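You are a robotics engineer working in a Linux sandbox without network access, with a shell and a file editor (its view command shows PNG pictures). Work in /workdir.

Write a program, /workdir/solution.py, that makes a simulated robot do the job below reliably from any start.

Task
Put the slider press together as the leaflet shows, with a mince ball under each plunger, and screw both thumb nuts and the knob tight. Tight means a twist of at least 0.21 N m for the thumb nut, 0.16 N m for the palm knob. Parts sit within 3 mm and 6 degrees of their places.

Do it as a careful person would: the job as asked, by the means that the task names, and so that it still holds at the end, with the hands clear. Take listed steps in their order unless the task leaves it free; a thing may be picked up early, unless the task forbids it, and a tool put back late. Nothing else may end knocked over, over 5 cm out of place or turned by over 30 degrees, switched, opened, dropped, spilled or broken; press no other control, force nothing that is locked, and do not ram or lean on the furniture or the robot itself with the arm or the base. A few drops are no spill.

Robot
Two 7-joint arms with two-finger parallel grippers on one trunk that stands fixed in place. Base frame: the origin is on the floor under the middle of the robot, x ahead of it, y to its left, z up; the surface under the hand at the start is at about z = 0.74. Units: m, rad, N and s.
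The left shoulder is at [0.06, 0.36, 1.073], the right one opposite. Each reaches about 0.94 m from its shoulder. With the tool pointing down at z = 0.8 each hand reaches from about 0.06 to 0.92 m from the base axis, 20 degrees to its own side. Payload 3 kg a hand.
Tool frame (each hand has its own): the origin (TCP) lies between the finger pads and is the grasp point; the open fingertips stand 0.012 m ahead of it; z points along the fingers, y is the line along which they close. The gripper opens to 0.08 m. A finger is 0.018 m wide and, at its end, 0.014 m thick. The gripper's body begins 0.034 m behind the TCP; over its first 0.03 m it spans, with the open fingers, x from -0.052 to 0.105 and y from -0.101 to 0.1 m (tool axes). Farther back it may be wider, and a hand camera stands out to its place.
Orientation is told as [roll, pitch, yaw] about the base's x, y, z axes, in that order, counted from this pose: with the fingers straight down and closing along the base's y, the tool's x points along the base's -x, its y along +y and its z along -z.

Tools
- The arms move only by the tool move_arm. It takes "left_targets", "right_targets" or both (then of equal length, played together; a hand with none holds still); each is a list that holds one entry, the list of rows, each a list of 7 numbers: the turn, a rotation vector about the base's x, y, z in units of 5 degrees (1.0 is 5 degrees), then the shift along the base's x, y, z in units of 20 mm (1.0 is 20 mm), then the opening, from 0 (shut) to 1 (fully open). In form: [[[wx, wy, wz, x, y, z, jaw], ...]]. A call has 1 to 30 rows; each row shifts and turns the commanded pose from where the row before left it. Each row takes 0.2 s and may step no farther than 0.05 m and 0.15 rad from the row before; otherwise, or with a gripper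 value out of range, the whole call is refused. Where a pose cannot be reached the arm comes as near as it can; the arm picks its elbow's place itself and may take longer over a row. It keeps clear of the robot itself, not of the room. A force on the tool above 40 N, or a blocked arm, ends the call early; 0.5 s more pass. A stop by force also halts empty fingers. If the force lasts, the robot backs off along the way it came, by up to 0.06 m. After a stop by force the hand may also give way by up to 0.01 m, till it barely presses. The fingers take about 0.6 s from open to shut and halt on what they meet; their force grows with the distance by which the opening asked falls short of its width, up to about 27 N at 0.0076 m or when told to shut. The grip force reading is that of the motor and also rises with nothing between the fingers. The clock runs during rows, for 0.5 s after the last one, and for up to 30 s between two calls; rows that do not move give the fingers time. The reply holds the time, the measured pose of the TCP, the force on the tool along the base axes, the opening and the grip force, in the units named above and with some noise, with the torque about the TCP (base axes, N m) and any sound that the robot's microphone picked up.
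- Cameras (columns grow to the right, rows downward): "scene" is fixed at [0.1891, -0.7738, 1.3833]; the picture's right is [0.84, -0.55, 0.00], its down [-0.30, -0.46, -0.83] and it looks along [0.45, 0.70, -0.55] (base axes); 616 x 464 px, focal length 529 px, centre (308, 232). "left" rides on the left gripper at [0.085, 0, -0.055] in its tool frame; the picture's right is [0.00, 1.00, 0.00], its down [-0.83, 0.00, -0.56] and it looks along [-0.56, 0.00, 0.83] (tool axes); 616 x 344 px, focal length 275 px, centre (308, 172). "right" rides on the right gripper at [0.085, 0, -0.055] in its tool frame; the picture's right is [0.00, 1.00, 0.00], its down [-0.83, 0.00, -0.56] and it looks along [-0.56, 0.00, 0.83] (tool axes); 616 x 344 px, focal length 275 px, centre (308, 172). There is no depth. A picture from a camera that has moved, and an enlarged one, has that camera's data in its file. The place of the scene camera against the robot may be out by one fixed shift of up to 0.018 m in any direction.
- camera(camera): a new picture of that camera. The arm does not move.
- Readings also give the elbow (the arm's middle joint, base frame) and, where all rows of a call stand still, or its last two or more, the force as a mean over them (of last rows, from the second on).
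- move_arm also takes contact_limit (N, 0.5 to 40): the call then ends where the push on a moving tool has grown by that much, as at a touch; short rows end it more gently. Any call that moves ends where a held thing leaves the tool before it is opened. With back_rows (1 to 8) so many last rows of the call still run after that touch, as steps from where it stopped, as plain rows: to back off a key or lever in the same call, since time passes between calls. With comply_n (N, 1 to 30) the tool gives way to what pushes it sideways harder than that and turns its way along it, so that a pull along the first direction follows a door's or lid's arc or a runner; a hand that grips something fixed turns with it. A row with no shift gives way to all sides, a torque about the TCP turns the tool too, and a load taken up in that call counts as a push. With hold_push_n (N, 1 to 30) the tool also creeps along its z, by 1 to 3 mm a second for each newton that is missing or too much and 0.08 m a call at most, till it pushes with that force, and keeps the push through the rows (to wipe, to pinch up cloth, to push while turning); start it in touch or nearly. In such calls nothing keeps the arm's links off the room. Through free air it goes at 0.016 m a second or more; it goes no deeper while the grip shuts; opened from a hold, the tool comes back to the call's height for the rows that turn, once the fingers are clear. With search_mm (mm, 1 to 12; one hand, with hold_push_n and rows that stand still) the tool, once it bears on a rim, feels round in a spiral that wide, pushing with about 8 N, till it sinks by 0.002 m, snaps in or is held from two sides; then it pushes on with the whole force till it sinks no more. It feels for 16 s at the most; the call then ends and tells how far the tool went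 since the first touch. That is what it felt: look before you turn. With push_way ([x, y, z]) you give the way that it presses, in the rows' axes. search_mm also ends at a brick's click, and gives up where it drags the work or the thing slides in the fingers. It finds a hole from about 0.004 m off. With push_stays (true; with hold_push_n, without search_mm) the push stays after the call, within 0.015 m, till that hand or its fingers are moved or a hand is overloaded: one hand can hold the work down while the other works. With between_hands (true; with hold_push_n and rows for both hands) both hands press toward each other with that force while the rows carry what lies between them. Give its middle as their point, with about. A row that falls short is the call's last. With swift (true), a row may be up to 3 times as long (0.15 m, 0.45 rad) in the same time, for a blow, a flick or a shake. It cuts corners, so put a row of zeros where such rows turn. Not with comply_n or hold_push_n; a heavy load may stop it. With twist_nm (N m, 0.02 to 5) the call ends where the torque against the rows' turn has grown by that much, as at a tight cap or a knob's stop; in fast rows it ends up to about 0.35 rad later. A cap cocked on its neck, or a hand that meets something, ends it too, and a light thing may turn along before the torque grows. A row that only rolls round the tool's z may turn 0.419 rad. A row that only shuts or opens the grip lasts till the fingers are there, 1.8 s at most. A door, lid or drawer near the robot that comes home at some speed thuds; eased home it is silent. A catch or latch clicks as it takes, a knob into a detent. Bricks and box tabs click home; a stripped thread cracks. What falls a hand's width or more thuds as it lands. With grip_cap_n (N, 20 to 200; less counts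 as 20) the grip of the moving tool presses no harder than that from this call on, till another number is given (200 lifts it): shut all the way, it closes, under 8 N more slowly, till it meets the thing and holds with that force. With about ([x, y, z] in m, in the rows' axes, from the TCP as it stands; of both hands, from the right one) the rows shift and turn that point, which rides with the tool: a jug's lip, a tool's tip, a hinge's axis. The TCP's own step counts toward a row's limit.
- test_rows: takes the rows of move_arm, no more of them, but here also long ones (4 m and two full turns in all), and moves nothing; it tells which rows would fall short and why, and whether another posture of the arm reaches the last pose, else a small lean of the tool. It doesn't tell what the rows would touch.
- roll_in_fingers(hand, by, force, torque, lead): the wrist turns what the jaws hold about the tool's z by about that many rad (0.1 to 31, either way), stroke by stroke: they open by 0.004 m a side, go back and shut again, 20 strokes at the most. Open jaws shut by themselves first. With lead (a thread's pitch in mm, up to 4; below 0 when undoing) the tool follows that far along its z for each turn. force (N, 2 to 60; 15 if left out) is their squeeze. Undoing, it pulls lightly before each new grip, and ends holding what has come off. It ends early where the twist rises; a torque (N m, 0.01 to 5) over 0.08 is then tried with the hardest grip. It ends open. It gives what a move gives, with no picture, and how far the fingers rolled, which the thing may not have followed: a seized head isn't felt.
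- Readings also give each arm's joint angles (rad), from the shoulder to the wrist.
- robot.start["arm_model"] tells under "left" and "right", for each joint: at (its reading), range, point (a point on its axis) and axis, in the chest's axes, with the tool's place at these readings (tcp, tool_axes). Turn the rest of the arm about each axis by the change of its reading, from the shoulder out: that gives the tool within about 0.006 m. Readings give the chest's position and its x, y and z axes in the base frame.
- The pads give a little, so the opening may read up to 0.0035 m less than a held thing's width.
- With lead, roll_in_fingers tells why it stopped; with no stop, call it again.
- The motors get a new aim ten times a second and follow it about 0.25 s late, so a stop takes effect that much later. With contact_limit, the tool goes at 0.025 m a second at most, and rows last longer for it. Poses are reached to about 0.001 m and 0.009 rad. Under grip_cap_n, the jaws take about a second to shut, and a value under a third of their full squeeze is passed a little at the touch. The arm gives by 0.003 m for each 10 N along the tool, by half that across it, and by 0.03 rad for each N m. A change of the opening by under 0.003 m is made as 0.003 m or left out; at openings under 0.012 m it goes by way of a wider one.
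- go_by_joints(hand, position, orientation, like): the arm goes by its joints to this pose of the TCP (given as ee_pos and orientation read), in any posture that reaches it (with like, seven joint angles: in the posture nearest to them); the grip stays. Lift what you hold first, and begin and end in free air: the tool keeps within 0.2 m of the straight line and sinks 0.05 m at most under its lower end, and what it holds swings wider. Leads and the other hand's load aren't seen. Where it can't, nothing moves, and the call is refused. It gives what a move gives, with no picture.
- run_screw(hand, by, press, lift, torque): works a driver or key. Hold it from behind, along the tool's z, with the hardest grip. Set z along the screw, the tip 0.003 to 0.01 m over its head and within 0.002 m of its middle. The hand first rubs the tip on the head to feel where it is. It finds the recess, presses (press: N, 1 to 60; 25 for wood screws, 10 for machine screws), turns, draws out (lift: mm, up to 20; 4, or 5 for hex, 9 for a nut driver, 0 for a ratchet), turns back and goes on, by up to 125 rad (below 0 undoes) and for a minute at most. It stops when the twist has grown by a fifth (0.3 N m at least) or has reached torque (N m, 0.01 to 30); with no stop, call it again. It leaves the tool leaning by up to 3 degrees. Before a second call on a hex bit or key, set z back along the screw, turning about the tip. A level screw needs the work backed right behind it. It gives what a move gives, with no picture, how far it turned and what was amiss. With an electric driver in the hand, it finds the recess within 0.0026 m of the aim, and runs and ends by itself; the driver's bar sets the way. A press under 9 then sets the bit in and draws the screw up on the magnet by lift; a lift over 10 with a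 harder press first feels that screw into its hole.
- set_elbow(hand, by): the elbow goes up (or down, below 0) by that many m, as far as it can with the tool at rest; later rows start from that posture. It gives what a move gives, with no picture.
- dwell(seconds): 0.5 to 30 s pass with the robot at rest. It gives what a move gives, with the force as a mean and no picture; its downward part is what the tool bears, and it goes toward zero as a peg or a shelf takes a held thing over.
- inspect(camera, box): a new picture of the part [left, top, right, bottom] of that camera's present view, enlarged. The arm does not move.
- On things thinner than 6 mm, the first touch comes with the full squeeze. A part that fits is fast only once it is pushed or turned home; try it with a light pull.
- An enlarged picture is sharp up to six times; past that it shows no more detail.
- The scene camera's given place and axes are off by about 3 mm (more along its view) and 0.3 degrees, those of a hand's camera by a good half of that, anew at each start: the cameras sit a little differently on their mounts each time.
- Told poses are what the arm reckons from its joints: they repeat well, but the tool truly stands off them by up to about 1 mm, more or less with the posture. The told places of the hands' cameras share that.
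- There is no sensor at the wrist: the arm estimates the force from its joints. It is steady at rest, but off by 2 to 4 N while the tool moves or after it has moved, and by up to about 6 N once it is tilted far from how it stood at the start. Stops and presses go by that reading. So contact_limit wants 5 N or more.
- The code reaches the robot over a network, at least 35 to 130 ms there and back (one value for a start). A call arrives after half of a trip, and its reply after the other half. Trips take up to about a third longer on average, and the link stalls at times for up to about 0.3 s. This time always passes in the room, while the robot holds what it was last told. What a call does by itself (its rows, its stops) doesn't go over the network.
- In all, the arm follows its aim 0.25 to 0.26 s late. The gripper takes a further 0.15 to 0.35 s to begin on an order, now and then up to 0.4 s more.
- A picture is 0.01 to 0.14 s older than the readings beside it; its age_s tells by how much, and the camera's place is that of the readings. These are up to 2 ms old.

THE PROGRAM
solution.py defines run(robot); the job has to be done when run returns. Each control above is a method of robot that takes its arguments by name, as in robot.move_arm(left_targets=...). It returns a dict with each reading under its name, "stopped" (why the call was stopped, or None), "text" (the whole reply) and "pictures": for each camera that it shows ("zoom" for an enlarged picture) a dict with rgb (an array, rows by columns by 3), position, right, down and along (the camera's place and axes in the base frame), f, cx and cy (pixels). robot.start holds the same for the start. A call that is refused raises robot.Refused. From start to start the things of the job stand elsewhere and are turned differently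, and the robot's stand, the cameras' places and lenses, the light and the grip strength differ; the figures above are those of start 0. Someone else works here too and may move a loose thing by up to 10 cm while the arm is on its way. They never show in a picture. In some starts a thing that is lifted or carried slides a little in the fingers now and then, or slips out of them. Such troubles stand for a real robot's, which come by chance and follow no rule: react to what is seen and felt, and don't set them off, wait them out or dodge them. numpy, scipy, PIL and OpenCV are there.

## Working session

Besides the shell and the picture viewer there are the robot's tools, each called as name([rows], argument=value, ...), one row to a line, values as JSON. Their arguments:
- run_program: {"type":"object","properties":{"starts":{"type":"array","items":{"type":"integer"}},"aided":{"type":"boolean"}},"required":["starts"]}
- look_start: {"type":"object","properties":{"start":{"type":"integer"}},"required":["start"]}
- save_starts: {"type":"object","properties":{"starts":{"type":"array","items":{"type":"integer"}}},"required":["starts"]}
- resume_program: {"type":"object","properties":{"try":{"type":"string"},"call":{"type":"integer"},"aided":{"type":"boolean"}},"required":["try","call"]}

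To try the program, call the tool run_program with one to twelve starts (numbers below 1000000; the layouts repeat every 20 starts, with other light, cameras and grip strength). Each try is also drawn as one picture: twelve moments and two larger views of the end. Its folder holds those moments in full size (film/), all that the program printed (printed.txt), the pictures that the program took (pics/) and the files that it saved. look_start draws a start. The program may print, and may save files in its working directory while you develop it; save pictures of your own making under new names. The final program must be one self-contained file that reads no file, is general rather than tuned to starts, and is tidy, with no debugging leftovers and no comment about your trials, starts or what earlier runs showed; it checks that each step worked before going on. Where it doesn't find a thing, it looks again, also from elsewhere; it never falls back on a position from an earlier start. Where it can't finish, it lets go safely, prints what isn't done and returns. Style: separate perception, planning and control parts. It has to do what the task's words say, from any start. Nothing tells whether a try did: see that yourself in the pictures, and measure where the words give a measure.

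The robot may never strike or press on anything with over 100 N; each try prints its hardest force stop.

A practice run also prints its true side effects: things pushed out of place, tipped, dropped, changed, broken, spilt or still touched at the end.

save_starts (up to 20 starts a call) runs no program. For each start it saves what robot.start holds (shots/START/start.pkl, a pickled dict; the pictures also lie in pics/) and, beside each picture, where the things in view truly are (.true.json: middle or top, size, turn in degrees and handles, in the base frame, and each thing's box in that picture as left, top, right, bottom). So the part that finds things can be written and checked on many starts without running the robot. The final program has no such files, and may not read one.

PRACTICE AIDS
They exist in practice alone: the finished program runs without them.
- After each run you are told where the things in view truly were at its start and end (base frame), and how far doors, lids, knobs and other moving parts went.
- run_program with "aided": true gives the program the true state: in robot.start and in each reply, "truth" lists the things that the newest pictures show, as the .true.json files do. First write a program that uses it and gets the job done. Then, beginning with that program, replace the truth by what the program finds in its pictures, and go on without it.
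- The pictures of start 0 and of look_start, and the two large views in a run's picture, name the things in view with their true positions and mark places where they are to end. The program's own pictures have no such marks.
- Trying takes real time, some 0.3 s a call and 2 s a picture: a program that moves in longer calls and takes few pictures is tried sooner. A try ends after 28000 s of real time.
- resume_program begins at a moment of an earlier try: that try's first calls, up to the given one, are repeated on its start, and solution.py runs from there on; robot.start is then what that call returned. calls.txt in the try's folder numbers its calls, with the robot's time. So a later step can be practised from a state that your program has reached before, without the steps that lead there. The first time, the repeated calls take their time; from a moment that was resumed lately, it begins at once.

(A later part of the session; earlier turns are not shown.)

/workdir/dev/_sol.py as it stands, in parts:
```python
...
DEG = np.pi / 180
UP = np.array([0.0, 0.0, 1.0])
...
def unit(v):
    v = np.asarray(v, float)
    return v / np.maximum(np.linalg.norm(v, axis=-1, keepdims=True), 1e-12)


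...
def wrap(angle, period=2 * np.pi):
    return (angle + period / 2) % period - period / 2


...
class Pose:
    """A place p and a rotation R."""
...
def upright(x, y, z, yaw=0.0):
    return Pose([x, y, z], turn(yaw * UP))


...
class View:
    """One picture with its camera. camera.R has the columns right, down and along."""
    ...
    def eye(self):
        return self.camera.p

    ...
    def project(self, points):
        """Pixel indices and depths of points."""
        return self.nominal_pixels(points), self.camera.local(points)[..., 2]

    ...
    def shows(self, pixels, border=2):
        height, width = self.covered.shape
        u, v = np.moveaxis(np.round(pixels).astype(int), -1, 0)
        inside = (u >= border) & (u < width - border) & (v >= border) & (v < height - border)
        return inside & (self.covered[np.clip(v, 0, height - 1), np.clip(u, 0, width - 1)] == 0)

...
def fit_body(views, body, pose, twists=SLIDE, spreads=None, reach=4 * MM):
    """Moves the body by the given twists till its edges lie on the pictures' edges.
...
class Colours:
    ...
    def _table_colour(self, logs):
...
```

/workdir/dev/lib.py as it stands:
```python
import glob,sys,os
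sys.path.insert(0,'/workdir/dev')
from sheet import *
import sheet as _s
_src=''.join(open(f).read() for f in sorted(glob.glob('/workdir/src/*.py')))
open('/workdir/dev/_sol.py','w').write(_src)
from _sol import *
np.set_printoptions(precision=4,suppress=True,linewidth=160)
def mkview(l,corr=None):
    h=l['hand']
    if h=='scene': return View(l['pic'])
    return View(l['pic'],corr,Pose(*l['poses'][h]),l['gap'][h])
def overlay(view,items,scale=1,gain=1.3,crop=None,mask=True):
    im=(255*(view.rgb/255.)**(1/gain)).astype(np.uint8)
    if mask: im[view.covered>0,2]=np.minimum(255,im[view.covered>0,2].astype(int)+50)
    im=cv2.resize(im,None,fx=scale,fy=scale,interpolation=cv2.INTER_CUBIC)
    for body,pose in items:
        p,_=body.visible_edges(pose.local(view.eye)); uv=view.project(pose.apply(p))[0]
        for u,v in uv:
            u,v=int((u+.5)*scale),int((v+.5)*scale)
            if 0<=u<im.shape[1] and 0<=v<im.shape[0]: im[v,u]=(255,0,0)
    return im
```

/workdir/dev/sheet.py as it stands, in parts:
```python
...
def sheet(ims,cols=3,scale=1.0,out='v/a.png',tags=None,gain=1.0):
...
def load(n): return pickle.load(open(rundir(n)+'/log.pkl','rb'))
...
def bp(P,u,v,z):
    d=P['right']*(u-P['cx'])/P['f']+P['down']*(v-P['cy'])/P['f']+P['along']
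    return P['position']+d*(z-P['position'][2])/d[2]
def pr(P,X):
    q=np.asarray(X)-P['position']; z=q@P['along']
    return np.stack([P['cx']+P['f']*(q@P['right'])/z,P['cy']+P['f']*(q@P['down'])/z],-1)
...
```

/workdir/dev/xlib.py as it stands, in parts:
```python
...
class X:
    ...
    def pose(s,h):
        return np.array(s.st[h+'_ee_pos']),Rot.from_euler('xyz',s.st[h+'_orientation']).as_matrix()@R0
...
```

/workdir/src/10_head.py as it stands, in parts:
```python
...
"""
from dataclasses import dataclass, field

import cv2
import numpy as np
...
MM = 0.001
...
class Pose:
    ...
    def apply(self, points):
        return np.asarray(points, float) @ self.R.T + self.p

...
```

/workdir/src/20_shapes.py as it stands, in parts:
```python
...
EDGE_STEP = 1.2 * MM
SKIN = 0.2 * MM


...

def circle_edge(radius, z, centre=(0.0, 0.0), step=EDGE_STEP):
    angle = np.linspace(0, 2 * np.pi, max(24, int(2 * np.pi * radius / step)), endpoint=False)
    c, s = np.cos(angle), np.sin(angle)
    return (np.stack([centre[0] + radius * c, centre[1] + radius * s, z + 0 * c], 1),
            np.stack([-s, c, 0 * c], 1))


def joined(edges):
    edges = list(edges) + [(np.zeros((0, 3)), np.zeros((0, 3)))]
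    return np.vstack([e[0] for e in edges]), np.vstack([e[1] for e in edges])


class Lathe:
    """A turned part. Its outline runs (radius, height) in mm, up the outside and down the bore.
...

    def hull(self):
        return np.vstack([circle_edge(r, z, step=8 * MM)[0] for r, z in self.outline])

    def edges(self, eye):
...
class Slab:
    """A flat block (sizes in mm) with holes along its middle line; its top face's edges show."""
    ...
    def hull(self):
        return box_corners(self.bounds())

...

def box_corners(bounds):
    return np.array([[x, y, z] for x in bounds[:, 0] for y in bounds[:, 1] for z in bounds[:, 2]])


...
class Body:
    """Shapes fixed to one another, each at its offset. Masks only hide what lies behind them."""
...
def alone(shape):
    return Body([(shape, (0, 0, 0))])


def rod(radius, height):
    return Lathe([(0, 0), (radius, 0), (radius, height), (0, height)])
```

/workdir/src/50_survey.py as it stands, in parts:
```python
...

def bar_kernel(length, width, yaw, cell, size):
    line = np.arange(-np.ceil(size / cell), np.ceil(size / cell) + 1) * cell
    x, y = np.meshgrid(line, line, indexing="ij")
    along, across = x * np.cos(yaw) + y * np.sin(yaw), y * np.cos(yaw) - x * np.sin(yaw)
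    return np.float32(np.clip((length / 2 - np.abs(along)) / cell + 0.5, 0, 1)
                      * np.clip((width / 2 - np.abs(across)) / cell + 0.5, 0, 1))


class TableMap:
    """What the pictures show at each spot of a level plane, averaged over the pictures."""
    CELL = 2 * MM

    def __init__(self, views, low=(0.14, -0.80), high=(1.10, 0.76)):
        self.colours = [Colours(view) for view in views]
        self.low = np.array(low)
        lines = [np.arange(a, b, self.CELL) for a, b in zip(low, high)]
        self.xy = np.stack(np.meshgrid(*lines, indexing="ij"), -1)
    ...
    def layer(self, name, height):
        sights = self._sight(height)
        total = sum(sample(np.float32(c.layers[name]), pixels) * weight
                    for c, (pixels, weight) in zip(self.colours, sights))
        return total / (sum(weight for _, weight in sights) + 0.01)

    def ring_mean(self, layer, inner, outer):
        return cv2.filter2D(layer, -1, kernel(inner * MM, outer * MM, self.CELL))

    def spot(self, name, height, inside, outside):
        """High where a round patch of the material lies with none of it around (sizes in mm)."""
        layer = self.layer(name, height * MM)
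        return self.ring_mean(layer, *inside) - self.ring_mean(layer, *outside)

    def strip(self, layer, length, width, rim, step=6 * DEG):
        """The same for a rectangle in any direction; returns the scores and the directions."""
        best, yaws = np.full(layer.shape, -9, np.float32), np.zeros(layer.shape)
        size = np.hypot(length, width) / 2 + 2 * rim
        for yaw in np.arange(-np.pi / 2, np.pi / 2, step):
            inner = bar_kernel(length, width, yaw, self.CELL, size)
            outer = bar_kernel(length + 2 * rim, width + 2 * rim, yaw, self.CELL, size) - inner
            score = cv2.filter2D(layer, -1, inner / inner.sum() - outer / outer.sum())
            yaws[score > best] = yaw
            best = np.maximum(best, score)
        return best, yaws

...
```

View /workdir/v/b.png

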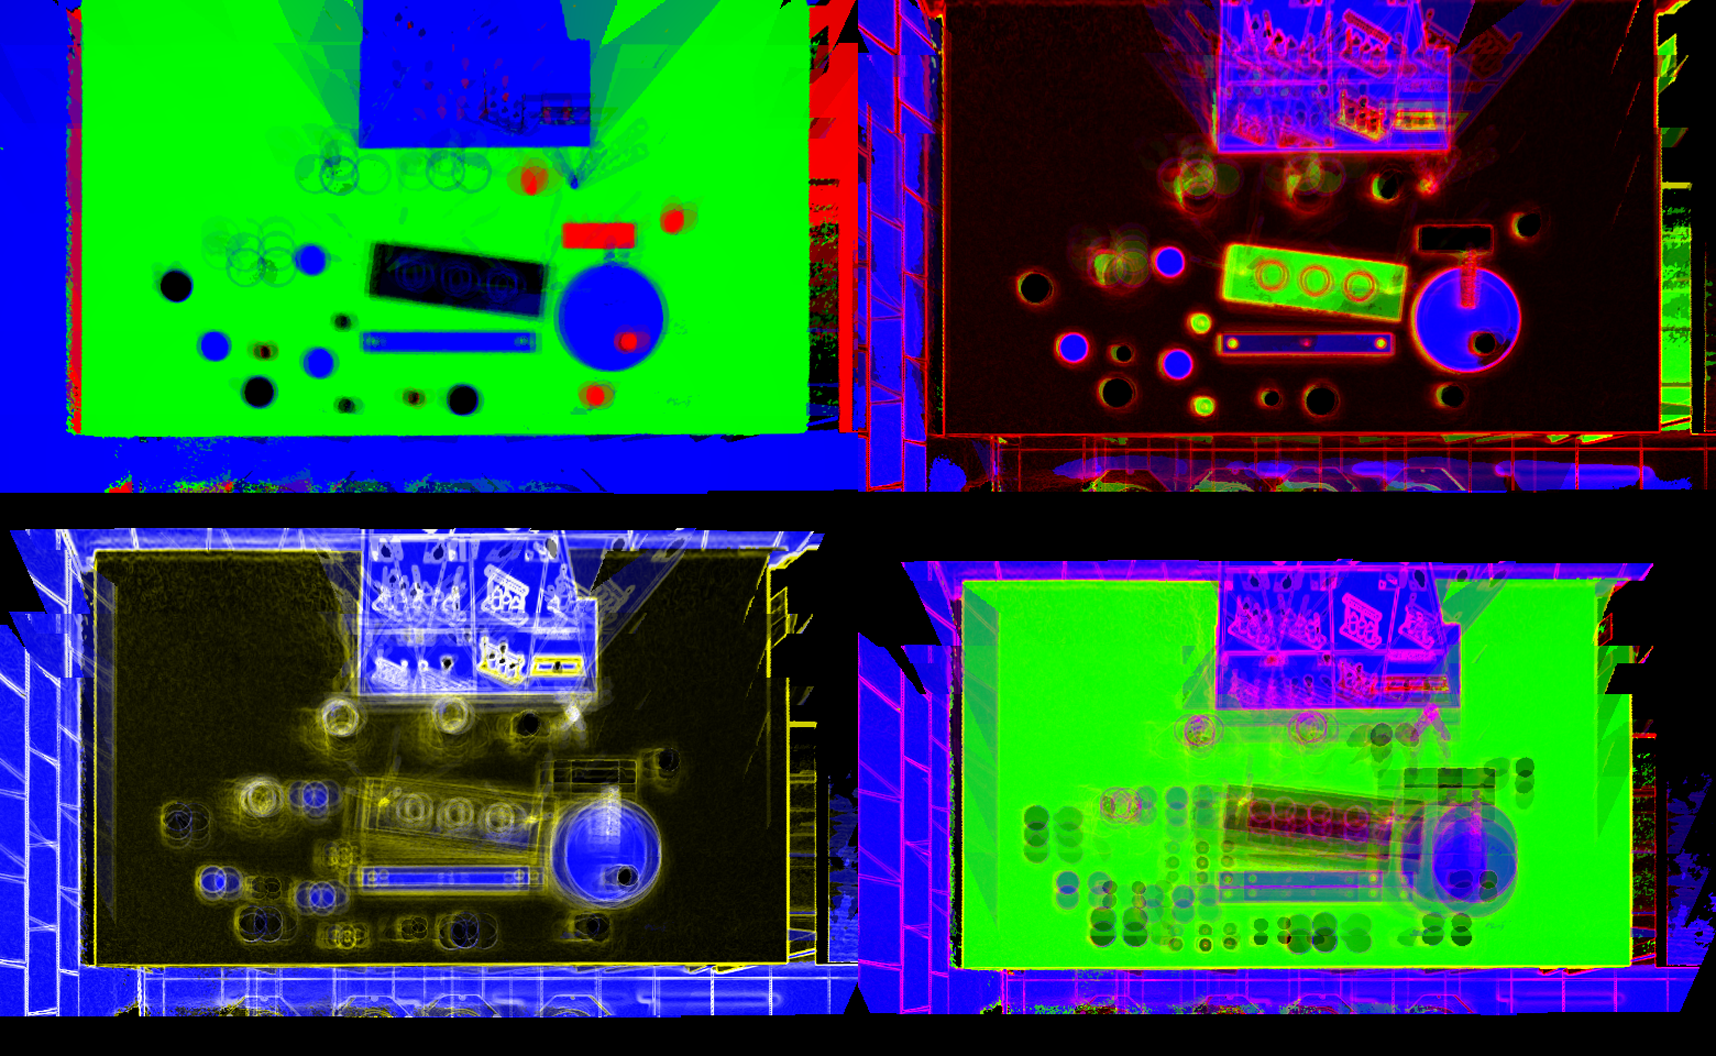

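View /workdir/v/a.png

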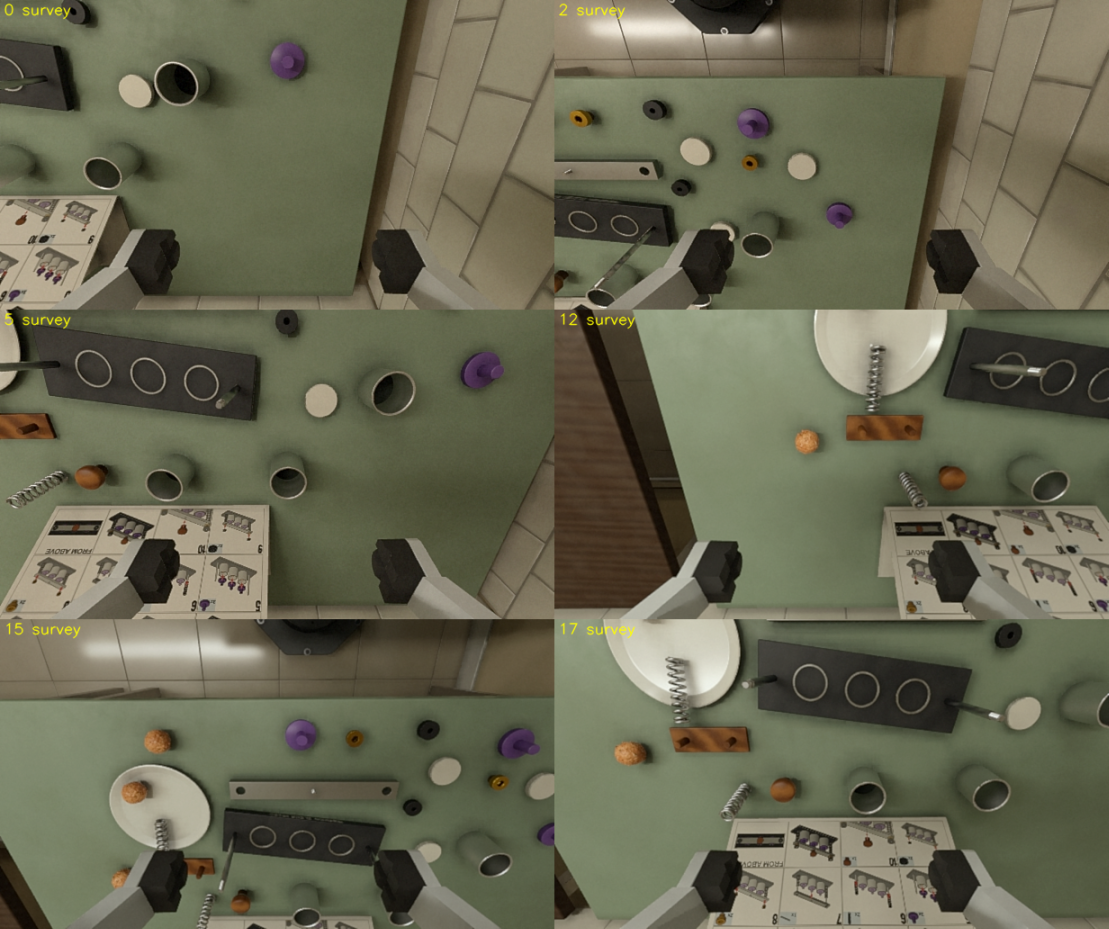

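```bash
cd /workdir; cat > dev/t.py <<'E'
from lib import *
import json
S=pickle.load(open('shots/0/start.pkl','rb')); P=S['pictures']['scene']
im=P['rgb'][60:420,300:600]; cv2.imwrite('v/a.png',cv2.resize(im,None,fx=3,fy=3,interpolation=cv2.INTER_CUBIC)[...,::-1])
E
python3 dev/t.py
```

```text
(no output)
```

View /workdir/v/a.png

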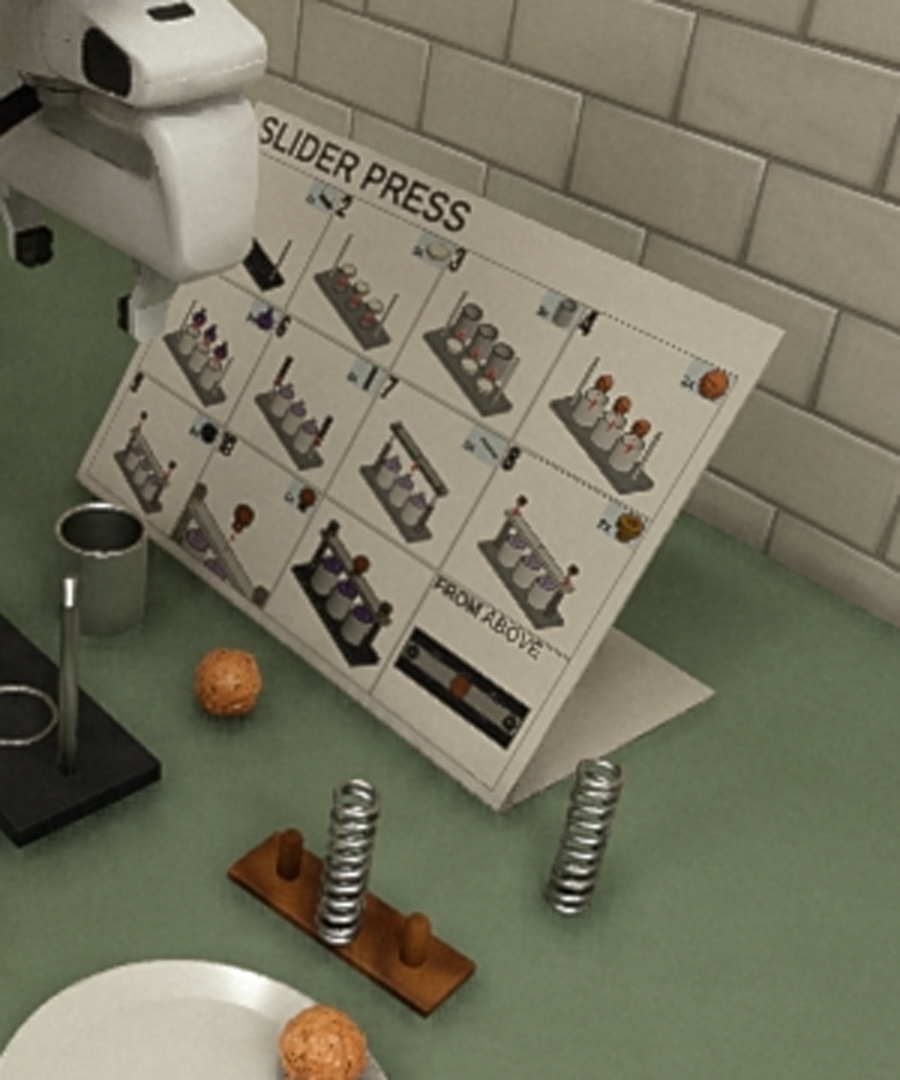

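```bash
cd /workdir; cat > dev/t.py <<'E'
from lib import *
S=pickle.load(open('shots/0/start.pkl','rb')); P=S['pictures']['scene']
c=lambda u,v:(300+u/3,60+v/3)
A=bp(P,*c(78,482),0.74); B=bp(P,*c(500,808),0.74); F=bp(P,*c(714,692),0.74)
e=unit(A-B); n=np.cross(e,UP); print(A,B,np.linalg.norm(A-B),n,(F-B)@n)
for X,uv in((B,c(785,331)),(A,c(255,102))):
    d=bp(P,*uv,0.74)-P['position']; t=((X-P['position'])@e)/(d@e); T=P['position']+t*d; print((T-X)@n,T[2]-0.74)
a=bp(P,*c(289,872),0.748); b=bp(P,*c(414,957),0.748); print(np.linalg.norm(a-b))
for h in (0.02,0.025,0.03,0.035): print(h,(pr(P,a+h*UP)-[300,60])*3)
q=[bp(P,*c(*u),0.748) for u in((228,872),(424,1008),(474,965))]; print(np.linalg.norm(q[0]-q[1]),np.linalg.norm(q[2]-q[1]))
E
python3 dev/t.py
```

```text
[0.7767 0.0527 0.74  ] [ 0.7807 -0.366   0.74  ] 0.41877078275766394 [ 1.      0.0095 -0.    ] 0.1901533295846387
0.15367391707662553 0.2614468802358736
0.14685023963433946 0.2660542229790335
0.08069804711046119
0.02 [292.5531 845.5292]
0.025 [293.4345 838.7814]
0.03 [294.3217 831.9891]
0.035 [295.2148 825.152 ]
0.1255013242305023 0.041003930187514644
```

```bash
cd /workdir
python3 - <<'E'
import re
p='src/20_shapes.py'; s=open(p).read()
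s=s.replace('''    def hull(self):
        return np.vstack([circle_edge(r, z, step=8 * MM)[0] for r, z in self.outline])
''','''    def cloud(self):
        levels = np.vstack([self.outline, self.samples[::int(CLOUD_STEP / (0.15 * MM))]])
        return np.vstack([circle_edge(r, z, step=CLOUD_STEP, least=10)[0] for r, z in levels])
''')
s=s.replace('''def circle_edge(radius, z, centre=(0.0, 0.0), step=EDGE_STEP):
    angle = np.linspace(0, 2 * np.pi, max(24, int(2 * np.pi * radius / step)), endpoint=False)''','''def circle_edge(radius, z, centre=(0.0, 0.0), step=EDGE_STEP, least=24):
    angle = np.linspace(0, 2 * np.pi, max(least, int(2 * np.pi * radius / step)), endpoint=False)''')
s=s.replace('''SKIN = 0.2 * MM
''','''CLOUD_STEP = 7 * MM
SKIN = 0.2 * MM
''')
s=s.replace('''    def hull(self):
        return box_corners(self.bounds())
''','''    def cloud(self):
        x, y = (np.linspace(-h, h, int(2 * h / CLOUD_STEP) + 2) for h in self.half)
        return np.array([[a, b, self.height] for a in x for b in y])
''')
s=s.replace('''def box_corners(bounds):''','''class Coil:
    """A wire (sizes in mm) wound round the z axis; rise gives its height after so many turns."""

    def __init__(self, radius, wire, rise):
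        turns, heights = np.array(rise, float).T
        angle = np.arange(0, turns[-1], 1.5 * EDGE_STEP / (2 * np.pi * radius * MM)) * 2 * np.pi
        self.line = np.stack([radius * np.cos(angle), radius * np.sin(angle),
                              np.interp(angle / (2 * np.pi), turns, heights)], 1) * MM
        self.tangents = unit(np.gradient(self.line, axis=0))
        self.wire = wire * MM / 2
        self.envelope = rod(radius + wire / 2, heights[-1] + wire / 2)

    def contains(self, points):
        return np.zeros(points.shape[:-1], bool)

    def bounds(self):
        return self.envelope.bounds()

    def cloud(self):
        return self.envelope.cloud()

    def edges(self, eye):
        rays = unit(self.line - eye)
        beside = self.wire * unit(np.cross(self.tangents, rays))
        points, tangents = joined((self.line + side * beside, self.tangents) for side in (1, -1))
        rays = unit(points - eye)
        reach = rays @ (self.line - eye).T
        miss = np.sum((self.line - eye) ** 2, 1) - reach ** 2
        ahead = reach < np.linalg.norm(points - eye, axis=1, keepdims=True) - 2 * self.wire
        seen = ~np.any(ahead & (miss < (1.1 * self.wire) ** 2), 1)
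        return points[seen], tangents[seen]


def box_corners(bounds):''')
s=s.replace('''    def hull(self):
        return np.vstack([shape.hull() + offset for shape, offset in self.members])
''','''    @cached_property
    def cloud(self):
        """Points all over the surface, for keeping clear of it."""
        return np.vstack([shape.cloud() + offset for shape, offset in self.members])
''')
open(p,'w').write(s)
p='src/10_head.py'; s=open(p).read()
s=s.replace("from dataclasses import dataclass, field\n","from dataclasses import dataclass, field\nfrom functools import cached_property\n")
open(p,'w').write(s)
E
cat > src/30_parts.py <<'E'


@dataclass(eq=False)
class Kind:
    """A kind of part. The fingers take it where it is width wide, the TCP hold above its foot."""
    name: str
    body: Body
    height: float
    width: float = 0.0
    hold: float = 0.0


@dataclass(eq=False)
class Thing:
    kind: Kind
    pose: Pose

    @property
    def middle(self):
        return self.pose.apply(self.kind.height / 2 * UP)

    def cloud(self):
        return self.pose.apply(self.kind.body.cloud)


def part(name, shape, width, hold):
    return Kind(name, alone(shape), shape.bounds()[1, 2], width * MM, hold * MM)


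TABLE_Z = 0.74
BASE_TOP = 16 * MM
SEAT_PITCH = 80 * MM
POST_X = 135 * MM

SEAT = Lathe([(23.1, 0), (26.3, 0), (26.3, 4.5), (25.8, 5), (23.9, 5), (23.1, 4.2), (23.1, 0)],
             creases=(2, 3, 4, 5), rim=False)
POST = Lathe([(0, 0), (5, 0), (5, 119), (4, 120), (4, 138), (3, 139), (0, 139)])
BASE = Kind("base", Body([(Slab(320, 100, 16), (0, 0, 0))]
                         + [(SEAT, (k * SEAT_PITCH, 0, BASE_TOP)) for k in (-1, 0, 1)]
                         + [(POST, (k * POST_X, 0, BASE_TOP)) for k in (-1, 1)]), 155 * MM)
DISC = part("lifter disc", Lathe([(0, 0), (22.3, 0), (22.3, 3), (26.3, 3), (26.3, 11), (25.3, 12), (0, 12)],
                                 creases=(3, 4, 5)), width=52.6, hold=16.5)
RING = part("mould ring", Lathe([(27, 0), (30, 0), (30, 66), (27, 66), (27, 0)], creases=(1, 2, 3)),
            width=60, hold=58)
BALL = part("mince ball", Lathe([(20.5 * np.sin(a), 20.5 - 20.5 * np.cos(a)) for a in np.linspace(0, np.pi, 41)]),
            width=41, hold=26)
PLUNGER = part("plunger", Lathe([(0, 0), (25, 0), (26, 1), (26, 11), (25, 12), (9, 12), (9, 40), (8, 41), (0, 41)],
                                creases=(2, 3, 4, 6, 7)), width=18, hold=34)
SPRING = part("spring", Coil(10.3, 3.3, [(0, 1.6), (1, 5), (9, 91), (10, 95.5)]), width=24, hold=94)
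BAR = Kind("press bar", Body([(Slab(310, 36, 14, holes=(-135, 135), hole_radius=9), (0, 0, 0)),
                              (rod(3, 12), (0, 0, 14 * MM))]), 14 * MM, width=36 * MM, hold=14 * MM)
BUSH = part("guide bush", Lathe([(5.4, 0), (8.4, 0), (8.4, 11.5), (14, 11.5), (14, 21), (5.4, 21), (5.4, 0)],
                                creases=(1, 3, 4, 5)), width=28, hold=25)
NUT = part("thumb nut", Lathe([(4, 0), (10, 0), (10, 5), (16, 5), (16, 17), (4, 17), (4, 0)],
                              creases=(1, 3, 4, 5)), width=32, hold=16)
KNOB = part("palm knob", Lathe([(0, 0), (12, 0), (12, 13), (22, 25), (22, 36), (19, 40), (12, 43), (0, 44)],
                               creases=(1, 3, 4)), width=44, hold=33)

PLATE = Kind("plate", alone(Lathe([(0, 0), (65, 0), (96, 12), (96, 14), (80, 10), (65, 5), (0, 5)])), 14 * MM)
STAND = Kind("peg stand", Body([(Slab(130, 44, 8), (0, 0, 0))]
                               + [(rod(7, 32), (k * 40 * MM, 0, 8 * MM)) for k in (-1, 1)]), 40 * MM)
LEAFLET_WIDTH, LEAFLET_BACK, LEAFLET_HEIGHT = 0.42, 0.15, 0.265


def finger_hulls(gap):
    """Convex pieces, in the tool's frame, that together cover the fingers with a small margin."""
    pad = box_corners(np.array([[-11, -2, -8], [11, 16.5, 14]]))
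    shank = np.vstack([box_corners(np.array([[-12, 8, -9], [12, 18, -5]])),
                       box_corners(np.array([[-13, 14, -36], [13, 30, -26]]))])
    return [(piece * MM + [0, gap / 2, 0]) * [1, side, 1] for piece in (pad, shank) for side in (1, -1)]
E
python3 - <<'E'
import sys; sys.path.insert(0,'dev')
from lib import *
L=load(4); print([(i,l['tag'],l['hand']) for i,l in enumerate(L)])
L=load(3); print([(i,l['tag'],l['hand']) for i,l in enumerate(L)])
E
```

```text
[(0, 'disc own', 'left'), (1, 'disc', 'right'), (2, 'hand', 'right'), (3, 'hand', 'right'), (4, 'hand', 'right'), (5, 'ring own', 'left'), (6, 'ring', 'right'), (7, 'plunger own', 'left'), (8, 'plunger', 'right'), (9, 'nut own', 'left'), (10, 'nut', 'right'), (11, 'bush own', 'left'), (12, 'bush', 'right'), (13, 'knob own', 'right'), (14, 'knob', 'left'), (15, 'spring own', 'right'), (16, 'spring', 'left'), (17, 'ball own', 'right'), (18, 'ball', 'left'), (19, 'post', 'right'), (20, 'post', 'right'), (21, 'stud', 'right'), (22, 'hole', 'right')]
[(0, 'survey', 'right'), (1, 'base', 'right'), (2, 'base', 'right'), (3, 'seat', 'right'), (4, 'posttop', 'right'), (5, 'bush', 'right'), (6, 'bush', 'right'), (7, 'disc', 'right'), (8, 'disc', 'right'), (9, 'survey', 'left'), (10, 'plunger', 'left'), (11, 'plunger', 'left'), (12, 'ring', 'left')]
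```

```bash
cd /workdir; cat > dev/t.py <<'E'
from lib import *
L=load(4); v=View(L[16]['pic']); v2=mkview(L[15])
tool=Pose(*L[16]['poses']['right']); tool2=Pose(*L[15]['poses']['right'])
out=[]
for sg in (1,-1):
    c=Coil(10.3,3.3,[(0,1.7),(0.25,2.0),(1,6.3),(9,91.5),(9.75,96),(10,96.3)])
    c.line[:,1]*=sg; c.tangents[:,1]*=sg
    b=alone(c); res=[]
    for yaw in np.arange(0,360,20):
        p=upright(tool.p[0],tool.p[1],tool.p[2]-0.085,yaw*DEG)
        f=fit_body([v],b,p,np.eye(6)[[0,2,1,3,4,5]],[.05,.002,.003,.05,.05,.3],reach=0.004); res.append(f)
    f=max(res,key=lambda f:f.support); print(sg,[round(r.support,2) for r in res],f.pose.p-tool.p,f.pose.axis,f.pose.yaw/DEG)
    im=overlay(v,[(b,f.pose)],3); uv=v.project(f.pose.apply([0,0,.049]))[0]*3
    out.append(im[:,int(uv[0])-200:int(uv[0])+200])
sheet(out,2)
E
python3 dev/t.py
```

```text
1 [0.71, 0.71, 0.7, 0.7, 0.72, 0.52, 0.55, 0.54, 0.71, 0.74, 0.7, 0.71, 0.73, 0.73, 0.74, 0.73, 0.75, 0.74] [ 0.0004 -0.001  -0.0847] [ 0.0013 -0.0061  1.    ] -50.78266460903539
-1 [0.52, 0.53, 0.53, 0.54, 0.49, 0.48, 0.51, 0.46, 0.51, 0.49, 0.53, 0.47, 0.45, 0.45, 0.42, 0.52, 0.52, 0.51] [ 0.0001 -0.0007 -0.0848] [0.0049 0.0018 1.    ] 52.725586613077986
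```

View /workdir/v/a.png

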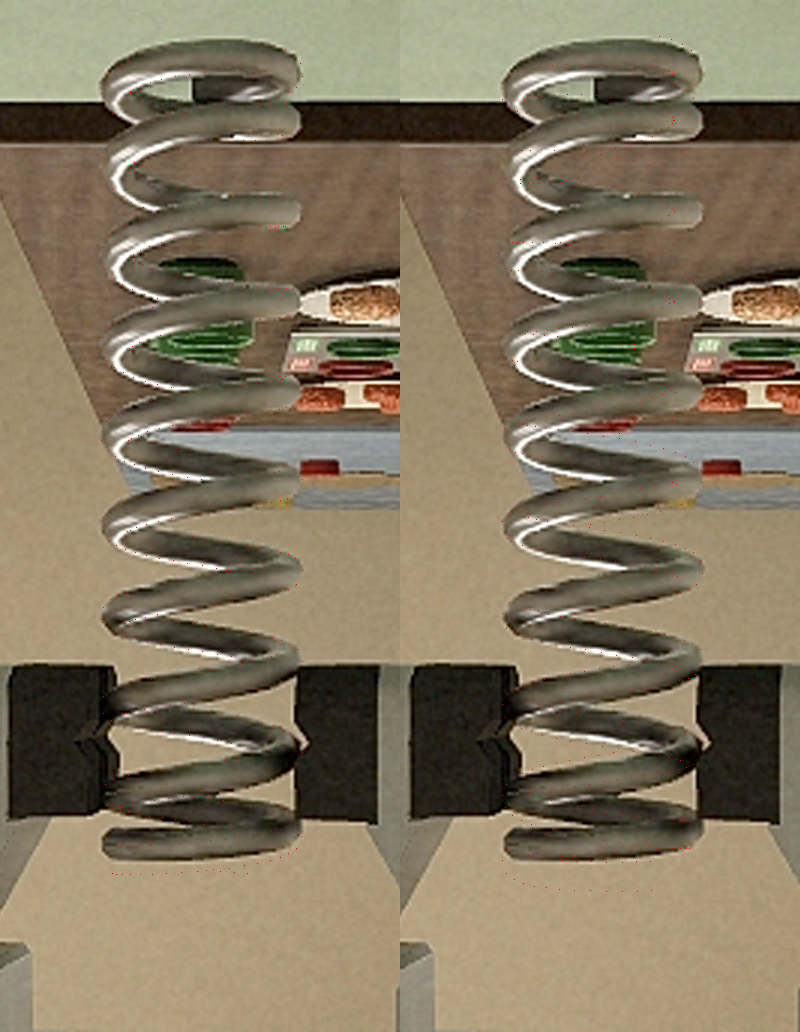

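```bash
cd /workdir; python3 - <<'E'
p='src/30_parts.py'; s=open(p).read()
s=s.replace('SPRING = part("spring", Coil(10.3, 3.3, [(0, 1.6), (1, 5), (9, 91), (10, 95.5)]), width=24, hold=94)','''SPRING = part("spring", Coil(10.3, 3.3, [(0, 1.9), (0.25, 2.3), (1, 6.6), (8.75, 89.2), (9.5, 94), (9.75, 94.7)]),
              width=24, hold=94)''')
open(p,'w').write(s)
p='src/50_survey.py'; s=open(p).read()
i=s.index('def bar_kernel'); j=s.index('class TableMap')
s=s[:i]+'''def patch_kernel(boxes, yaw, cell):
    """Averages over rectangles (along from, to, across from, to; in mm) turned by yaw."""
    boxes = np.array(boxes, float) * MM
    size = np.ceil(np.hypot(np.abs(boxes[:, :2]).max(), np.abs(boxes[:, 2:]).max()) / cell)
    x, y = np.meshgrid(*[np.arange(-size, size + 1) * cell] * 2, indexing="ij")
    along, across = x * np.cos(yaw) + y * np.sin(yaw), y * np.cos(yaw) - x * np.sin(yaw)
    total = sum(np.clip(np.minimum(along - a, b - along) / cell + 0.5, 0, 1)
                * np.clip(np.minimum(across - c, d - across) / cell + 0.5, 0, 1) for a, b, c, d in boxes)
    return np.float32(total / total.sum())


'''+s[j:]
i=s.index('    def strip(')
s=s[:i]+'''    def pattern(self, layer, inside, outside, yaws):
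        """The same for a pattern of rectangles, in its best direction: scores and directions."""
        best, best_yaws = np.full(layer.shape, -9, np.float32), np.zeros(layer.shape)
        for yaw in yaws:
            score = sum(sign * cv2.filter2D(layer, -1, patch_kernel(boxes, yaw, self.CELL))
                        for sign, boxes in ((1, inside), (-1, outside)))
            best_yaws[score > best] = yaw
            best = np.maximum(best, score)
        return best, best_yaws

    def strip(self, layer, length, width, rim, step=6):
        a, b = length / 2, width / 2
        around = [(-a - rim, a + rim, b, b + rim), (-a - rim, a + rim, -b - rim, -b),
                  (a, a + rim, -b, b), (-a - rim, -a, -b, b)]
        return self.pattern(layer, [(-a, a, -b, b)], around, np.arange(-90, 90, step) * DEG)

    def peaks(self, score, least, apart, count):
        """The best spots as (place, score, cell), no two nearer than apart."""
        score, found = score.copy(), []
        while len(found) < count and score.max() > least:
            cell = np.unravel_index(np.argmax(score), score.shape)
            found.append((self.xy[cell], float(score[cell]), cell))
            score[np.linalg.norm(self.xy - self.xy[cell], axis=-1) < apart] = -9
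        return found

    def within(self, pose, along, across):
        """The cells inside a rectangle in the pose's frame."""
        local = (self.xy - pose.p[:2]) @ pose.R[:2, :2]
        return ((local[..., 0] > along[0]) & (local[..., 0] < along[1])
                & (local[..., 1] > across[0]) & (local[..., 1] < across[1]))
'''
open(p,'w').write(s)
E
cat > src/55_finding.py <<'E'


@dataclass
class Room:
    """What stands still: the table's top (its middle and half sizes) and the leaflet's foot."""
    table: Pose
    half: np.ndarray
    leaflet: Pose

    def open_area(self, table_map, margin=0.012):
        x, y = self.half - margin
        area = table_map.within(self.table, (-x, x), (-y, y))
        if self.leaflet is not None:
            side = LEAFLET_WIDTH / 2 + 0.005
            area &= ~table_map.within(self.leaflet, (-0.005, 1), (-side, side))
        return area


def find_room(table_map):
    green = table_map.layer("green", 0.0)
    patches, _ = ndimage.label(cv2.erode(np.uint8(green > 0.6), np.ones((7, 7), np.uint8)))
    top = patches == np.argmax(np.bincount(patches.ravel())[1:]) + 1
    middle, size, angle = cv2.minAreaRect(np.float32(table_map.xy[top]))
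    yaw = wrap(angle * DEG, np.pi / 2)
    size = np.array(size if abs(wrap(angle * DEG - yaw, np.pi)) < 0.1 else size[::-1])
    room = Room(upright(*middle, TABLE_Z, yaw), size / 2 + 3 * table_map.CELL, None)
    half = LEAFLET_WIDTH / MM / 2
    score, yaws = table_map.pattern(
        1 - green, [(0, 60, -half, half)],
        [(-20, 0, -half, half), (0, 50, half, half + 60), (0, 50, -half - 60, -half)], np.arange(-45, 46, 2.5) * DEG)
    for place, _, cell in table_map.peaks(score * room.open_area(table_map, 0.05), 0.55, 1, 1):
        room.leaflet = upright(*place, TABLE_Z, yaws[cell])
    return room


class Finder:
    """Lists the things that a map shows, best match first, roughly placed."""

    def __init__(self, table_map, area):
        self.map, self.area = table_map, area.copy()

    def find(self, kind, count):
        score, yaws, least, rest = self._match(kind)
        apart = 0.9 * np.ptp(kind.body.cloud[:, 0])
        found = self.map.peaks(np.where(self.area, score, -9), least, apart, count)
        self.last = [round(f[1], 2) for f in found]
        return [Thing(kind, upright(*place, TABLE_Z, 0.0 if yaws is None else yaws[cell]) @ rest)
                for place, _, cell in found]

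    def leave_out(self, thing, margin=0.0):
        outline = cv2.convexHull(np.float32(thing.cloud()[:, :2] - self.map.low) / np.float32(self.map.CELL))
        patch = cv2.fillConvexPoly(np.zeros(self.area.shape, np.uint8), np.int32(outline[:, 0, ::-1]), 1)
        self.area &= ndimage.distance_transform_edt(patch == 0) * self.map.CELL > margin

    def _match(self, kind):
        m, yaws, rest = self.map, None, Pose()
        if kind is BASE:
            (score, yaws), least = m.strip(m.layer("black", 0.016), 320, 100, 15), 0.35
        elif kind is BAR:
            (score, yaws), least = m.strip(m.layer("steel", 0.014), 310, 36, 12, step=3), 0.55
        elif kind is STAND:
            (score, yaws), least = m.strip(m.layer("warm", 0.008), 130, 44, 12), 0.6
        elif kind is PLATE:
            score, least = m.spot("steel", 12, (0, 90), (100, 115)), 0.6
        elif kind is DISC:
            score, least = m.spot("white", 12, (0, 24), (30, 38)), 0.75
        elif kind is PLUNGER:
            score, least = m.spot("purple", 12, (0, 24), (31, 38)), 0.4
        elif kind is BALL:
            score, least = m.spot("warm", 22, (0, 18), (28, 36)), 0.1
        elif kind is KNOB:
            score, least = m.spot("wood", 30, (0, 19), (30, 38)), 0.1
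        elif kind is BUSH:
            score, least = m.spot("brass", 21, (5, 13), (19, 25)), 0.1
        elif kind is NUT:
            score, least = m.spot("black", 17, (0, 15), (21, 28)), 0.1
        elif kind is RING:
            steel, light = m.layer("steel", 0.066), m.layer("light", 0.066)
            score, least = np.minimum(m.ring_mean(steel, 27.5, 29.5) - m.ring_mean(steel, 33, 37),
                                      1.5 * (m.ring_mean(light, 27.5, 29.5) - m.ring_mean(light, 18, 24))), 0.1
        else:
            score, least = np.min([m.spot("busy", z, (0, 12), (18, 30)) for z in (20, 40, 60, 80, 92)], 0), 0.02
        return score, yaws, least, rest
E
cat > dev/sv2.py <<'E'
from lib import *
import time,json
for s in eval(sys.argv[1]):
    L=load(f'5:{s}'); t0=time.time()
    M=TableMap([mkview(l) for l in L if l['tag']=='survey'])
    room=find_room(M); F=Finder(M,room.open_area(M)); o=f"{s} T{room.table.p[:2]-room.half}{room.table.p[:2]+room.half} {room.table.yaw/DEG:.1f} L{room.leaflet.p[:2]} {room.leaflet.yaw/DEG:.0f}\n  "
    for k,n in [(BASE,1),(BAR,1),(STAND,1),(PLATE,1),(DISC,3),(PLUNGER,3),(RING,3),(BUSH,2),(NUT,2),(KNOB,1),(BALL,3),(SPRING,2)]:
        if k is DISC: least=0
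        T=F.find(k,n+1); o+=k.name.split()[-1]+str(F.last).replace(' ','').replace('0.','.')+' '
        if k is KNOB:
            w,me=M.layer('wood',.025),M.layer('warm',.025); r=M.ring_mean(w,0,15)/(M.ring_mean(me,0,15)+.01)
            o+='{'+','.join('%.2f'%r[p[2]] for p in M.peaks(np.where(F.area,M.spot("warm", 22, (0, 18), (28, 36)),-9),.3,.04,4))+'}'
        if k not in(PLATE,STAND):
            for t in T[:n]: F.leave_out(t,0.005)
    print(o,round(time.time()-t0,1))
E
python3 dev/sv2.py "range(12)"
```

```text
0 T[ 0.304 -0.77 ][1.104 0.56 ] 0.0 L[ 0.778 -0.164] 0
  base[.68] bar[.82] stand[.65] plate[.94] disc[1.0,.99,.99] plunger[.94,.92,.86] ring[.8,.79,.66,.15] bush[.83,.82] nut[.83,.82,.6] knob[.59,.58] {0.17,0.06,0.50,0.19}ball[.99,.97,.95,.7] spring[.51,.45,.25]  11.2
1 T[ 0.2601 -0.8068][1.0789 0.5128] -0.1 L[ 0.774 -0.216] 2
  base[.56] bar[.81] stand[.87] plate[.93] disc[.99,.99,.99] plunger[.96,.95,.92] ring[.85,.83,.81,.15] bush[.83,.8] nut[.79,.77,.5] knob[.41,.36] {0.23,0.01,0.04,0.04}ball[.98,.97,.96,.67] spring[.42,.25,.22]  10.9
2 T[ 0.26  -0.806][1.078 0.514] 0.0 L[ 0.764 -0.128] -7
  base[.62] bar[.8] stand[.84] plate[.98] disc[1.0,.99,.93] plunger[.96,.94,.94] ring[.93,.88,.87,.15] bush[.82,.77] nut[.87,.85,.55] knob[.54,.45] {0.05,0.44,0.14,0.13}ball[.97,.95,.93,.64] spring[.4,.33,.19]  10.8
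3 T[ 0.358 -0.714][1.104 0.61 ] 0.0 L[ 0.864 -0.102] -10
  base[.63,.37] bar[.81] stand[.84] plate[.94] disc[.99,.99,.99] plunger[.98,.96,.92] ring[.92,.87,.87,.16] bush[.86,.79] nut[.89,.61,.55] knob[.47,.47] {0.07,0.07,0.35,0.01}ball[.99,.98,.96,.65] spring[.37,.34,.23]  10.9
4 T[ 0.354 -0.806][1.104 0.514] 0.0 L[ 0.868 -0.166] 10
  base[.65] bar[.85] stand[.87] plate[.98] disc[.99,.99,.98] plunger[.97,.97,.94] ring[.84,.8,.73,.15] bush[.86,.7] nut[.92,.89,.38] knob[.57,.54] {0.12,0.42,0.08,0.11}ball[.95,.95,.91,.89] spring[.42,.42,.3]  11.0
5 T[ 0.304 -0.71 ][1.104 0.614] 0.0 L[ 0.808 -0.042] -2
  base[.69] bar[.84] stand[.83] plate[.93] disc[.99,.97,.97] plunger[.93,.93,.87] ring[.82,.69,.6,.18] bush[.76,.71,.12] nut[.8,.76,.49] knob[.57,.44] {0.12,0.45,0.21,0.08}ball[.98,.95,.93,.62] spring[.43,.41,.19]  11.1
6 T[ 0.304 -0.614][1.104 0.724] 0.0 L[0.832 0.078] 5
  base[.61] bar[.83] stand[.87] plate[.93] disc[.99,.99,.99] plunger[.99,.98,.96] ring[.94,.89,.62,.14] bush[.91,.75] nut[.87,.75,.37] knob[.54,.44] {0.10,0.11,0.46,0.11}ball[.99,.98,.92,.66] spring[.43,.42,.2]  10.8
7 T[ 0.306 -0.714][1.104 0.61 ] 0.0 L[ 0.83  -0.104] 0
  base[.65] bar[.84] stand[.85] plate[.91] disc[.99,.99,.98] plunger[.98,.98,.97] ring[.91,.89,.71,.2] bush[.9,.87] nut[.83,.81,.51] knob[.71,.47] {0.16,0.08,0.05,0.69}ball[.99,.98,.96,.68] spring[.39,.22,.2]  10.4
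8 T[ 0.306 -0.762][1.104 0.562] 0.0 L[ 0.82  -0.018] 2
  base[.65] bar[.83] stand[.88] plate[.94] disc[.99,.99,.99] plunger[.99,.98,.95] ring[.91,.89,.83,.15] bush[.94,.92] nut[.88,.86,.67] knob[.56,.51] {0.15,0.03,0.47,0.16}ball[1.0,.99,.92,.68] spring[.4,.35,.33]  10.7
9 T[ 0.262 -0.716][1.082 0.608] 0.0 L[ 0.766 -0.048] 2
  base[.58] bar[.84] stand[.87] plate[.93] disc[1.0,.99,.99] plunger[.97,.97,.94] ring[.9,.89,.8,.17] bush[.85,.83] nut[.84,.82,.53] knob[.54,.46] {0.12,0.29,0.44,0.11}ball[.99,.97,.94,.66] spring[.44,.37,.24]  11.0
10 T[ 0.206 -0.764][1.028 0.558] 0.0 L[ 0.73  -0.066] -15
  base[.57] bar[.81] stand[.88] plate[.97] disc[1.0,.98,.97] plunger[.98,.97,.97] ring[.87,.79,.76,.18] bush[.87,.85] nut[.77,.77,.42] knob[.51,.5] {0.09,0.15,0.45,0.13}ball[.99,.99,.94,.67] spring[.37,.36,.22]  11.0
11 T[ 0.258 -0.77 ][1.08  0.564] 0.0 L[ 0.778 -0.1  ] 2
  base[.56] bar[.82] stand[.88] plate[.91] disc[.98,.98,.98] plunger[.99,.96,.94] ring[.86,.73,.7,.16] bush[.81,.76] nut[.8,.75,.52] knob[.57,.52] {0.15,0.06,0.36,0.10}ball[.99,.98,.96,.75] spring[.46,.45,.27]  10.8
```

```bash
cd /workdir; ls src; cat > dev/t.py <<'E'
from lib import *
import time
out=[]
for s in range(12):
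    L=load(f'5:{s}'); V=[mkview(l) for l in L if l['tag']=='survey']
    M=TableMap(V); room=find_room(M); A=room.open_area(M)
    pk=M.peaks(np.where(A,M.spot("warm", 22, (0, 18), (28, 36)),-9),.3,.04,4); o=f'{s} '
    for xy,sc,cell in pk:
        P=np.array([*xy,0.765]); vals=[]
        for c in M.colours:
            v=c.view; uv,d=v.project(P)
            if not v.shows(uv,15) or d<0.1: continue
            r=0.014*v.f/d; yy,xx=np.mgrid[:344,:616]; m=np.hypot(xx-uv[0],yy-uv[1])<r
            lg=np.log(v.rgb.astype(np.float32)+4); tc=c._table_colour(lg); q=lg[m]-tc
            hp=(lg.mean(-1)-cv2.GaussianBlur(lg.mean(-1),(0,0),1.5))[m]
            vals.append([np.median(q[:,0]-q[:,1]),np.median(q[:,2]-q[:,1]),np.median(c.layers['light'][m]),np.median(np.abs(hp))*10])
        o+=' | %.2f '%sc+' '.join('%.2f'%x for x in np.median(vals,0))
    print(o)
E
python3 dev/t.py
```

```text
10_head.py
20_shapes.py
30_parts.py
40_edges.py
50_survey.py
55_finding.py
0  | 0.99 0.55 -0.33 0.01 1.30 | 0.97 0.52 -0.30 0.02 1.09 | 0.96 0.65 -0.39 -0.35 0.36 | 0.95 0.57 -0.36 0.09 1.16
1  | 0.98 0.53 -0.32 -0.26 0.24 | 0.98 0.46 -0.26 0.10 0.72 | 0.97 0.51 -0.31 0.08 0.79 | 0.96 0.48 -0.28 0.00 0.89
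2  | 0.97 0.48 -0.29 0.00 0.31 | 0.96 0.57 -0.36 -0.25 0.25 | 0.95 0.53 -0.34 0.11 0.36 | 0.93 0.50 -0.30 0.28 0.37
3  | 0.99 0.48 -0.31 0.19 0.47 | 0.98 0.52 -0.34 -0.09 0.48 | 0.97 0.54 -0.33 -0.28 0.20 | 0.96 0.45 -0.28 -0.02 0.52
4  | 0.95 0.52 -0.30 -0.04 1.15 | 0.95 0.57 -0.37 -0.26 0.31 | 0.91 0.52 -0.32 0.03 1.10 | 0.89 0.53 -0.31 0.04 0.90
5  | 0.98 0.54 -0.32 -0.05 0.51 | 0.97 0.60 -0.31 -0.29 0.27 | 0.95 0.59 -0.35 0.17 0.56 | 0.93 0.55 -0.33 0.06 0.70
6  | 0.99 0.54 -0.34 0.09 0.56 | 0.98 0.56 -0.33 -0.10 0.53 | 0.94 0.60 -0.42 -0.23 0.25 | 0.92 0.54 -0.32 0.12 0.54
7  | 0.99 0.55 -0.34 0.05 0.52 | 0.98 0.54 -0.33 -0.07 0.59 | 0.96 0.51 -0.31 0.09 0.56 | 0.85 0.64 -0.53 -0.29 0.36
8  | 1.00 0.56 -0.33 0.06 0.35 | 0.99 0.54 -0.32 0.07 0.35 | 0.96 0.64 -0.42 -0.30 0.21 | 0.92 0.56 -0.36 0.03 0.35
9  | 0.99 0.54 -0.33 -0.15 1.25 | 0.97 0.56 -0.36 0.12 1.02 | 0.97 0.58 -0.37 -0.23 0.31 | 0.94 0.53 -0.33 -0.03 1.50
10  | 0.99 0.54 -0.31 0.00 0.53 | 0.99 0.53 -0.31 0.22 0.46 | 0.96 0.62 -0.40 -0.27 0.27 | 0.94 0.58 -0.34 0.01 0.48
11  | 0.99 0.55 -0.33 -0.06 0.91 | 0.98 0.53 -0.32 0.14 0.75 | 0.98 0.57 -0.34 -0.24 0.21 | 0.96 0.52 -0.30 0.06 0.97
```

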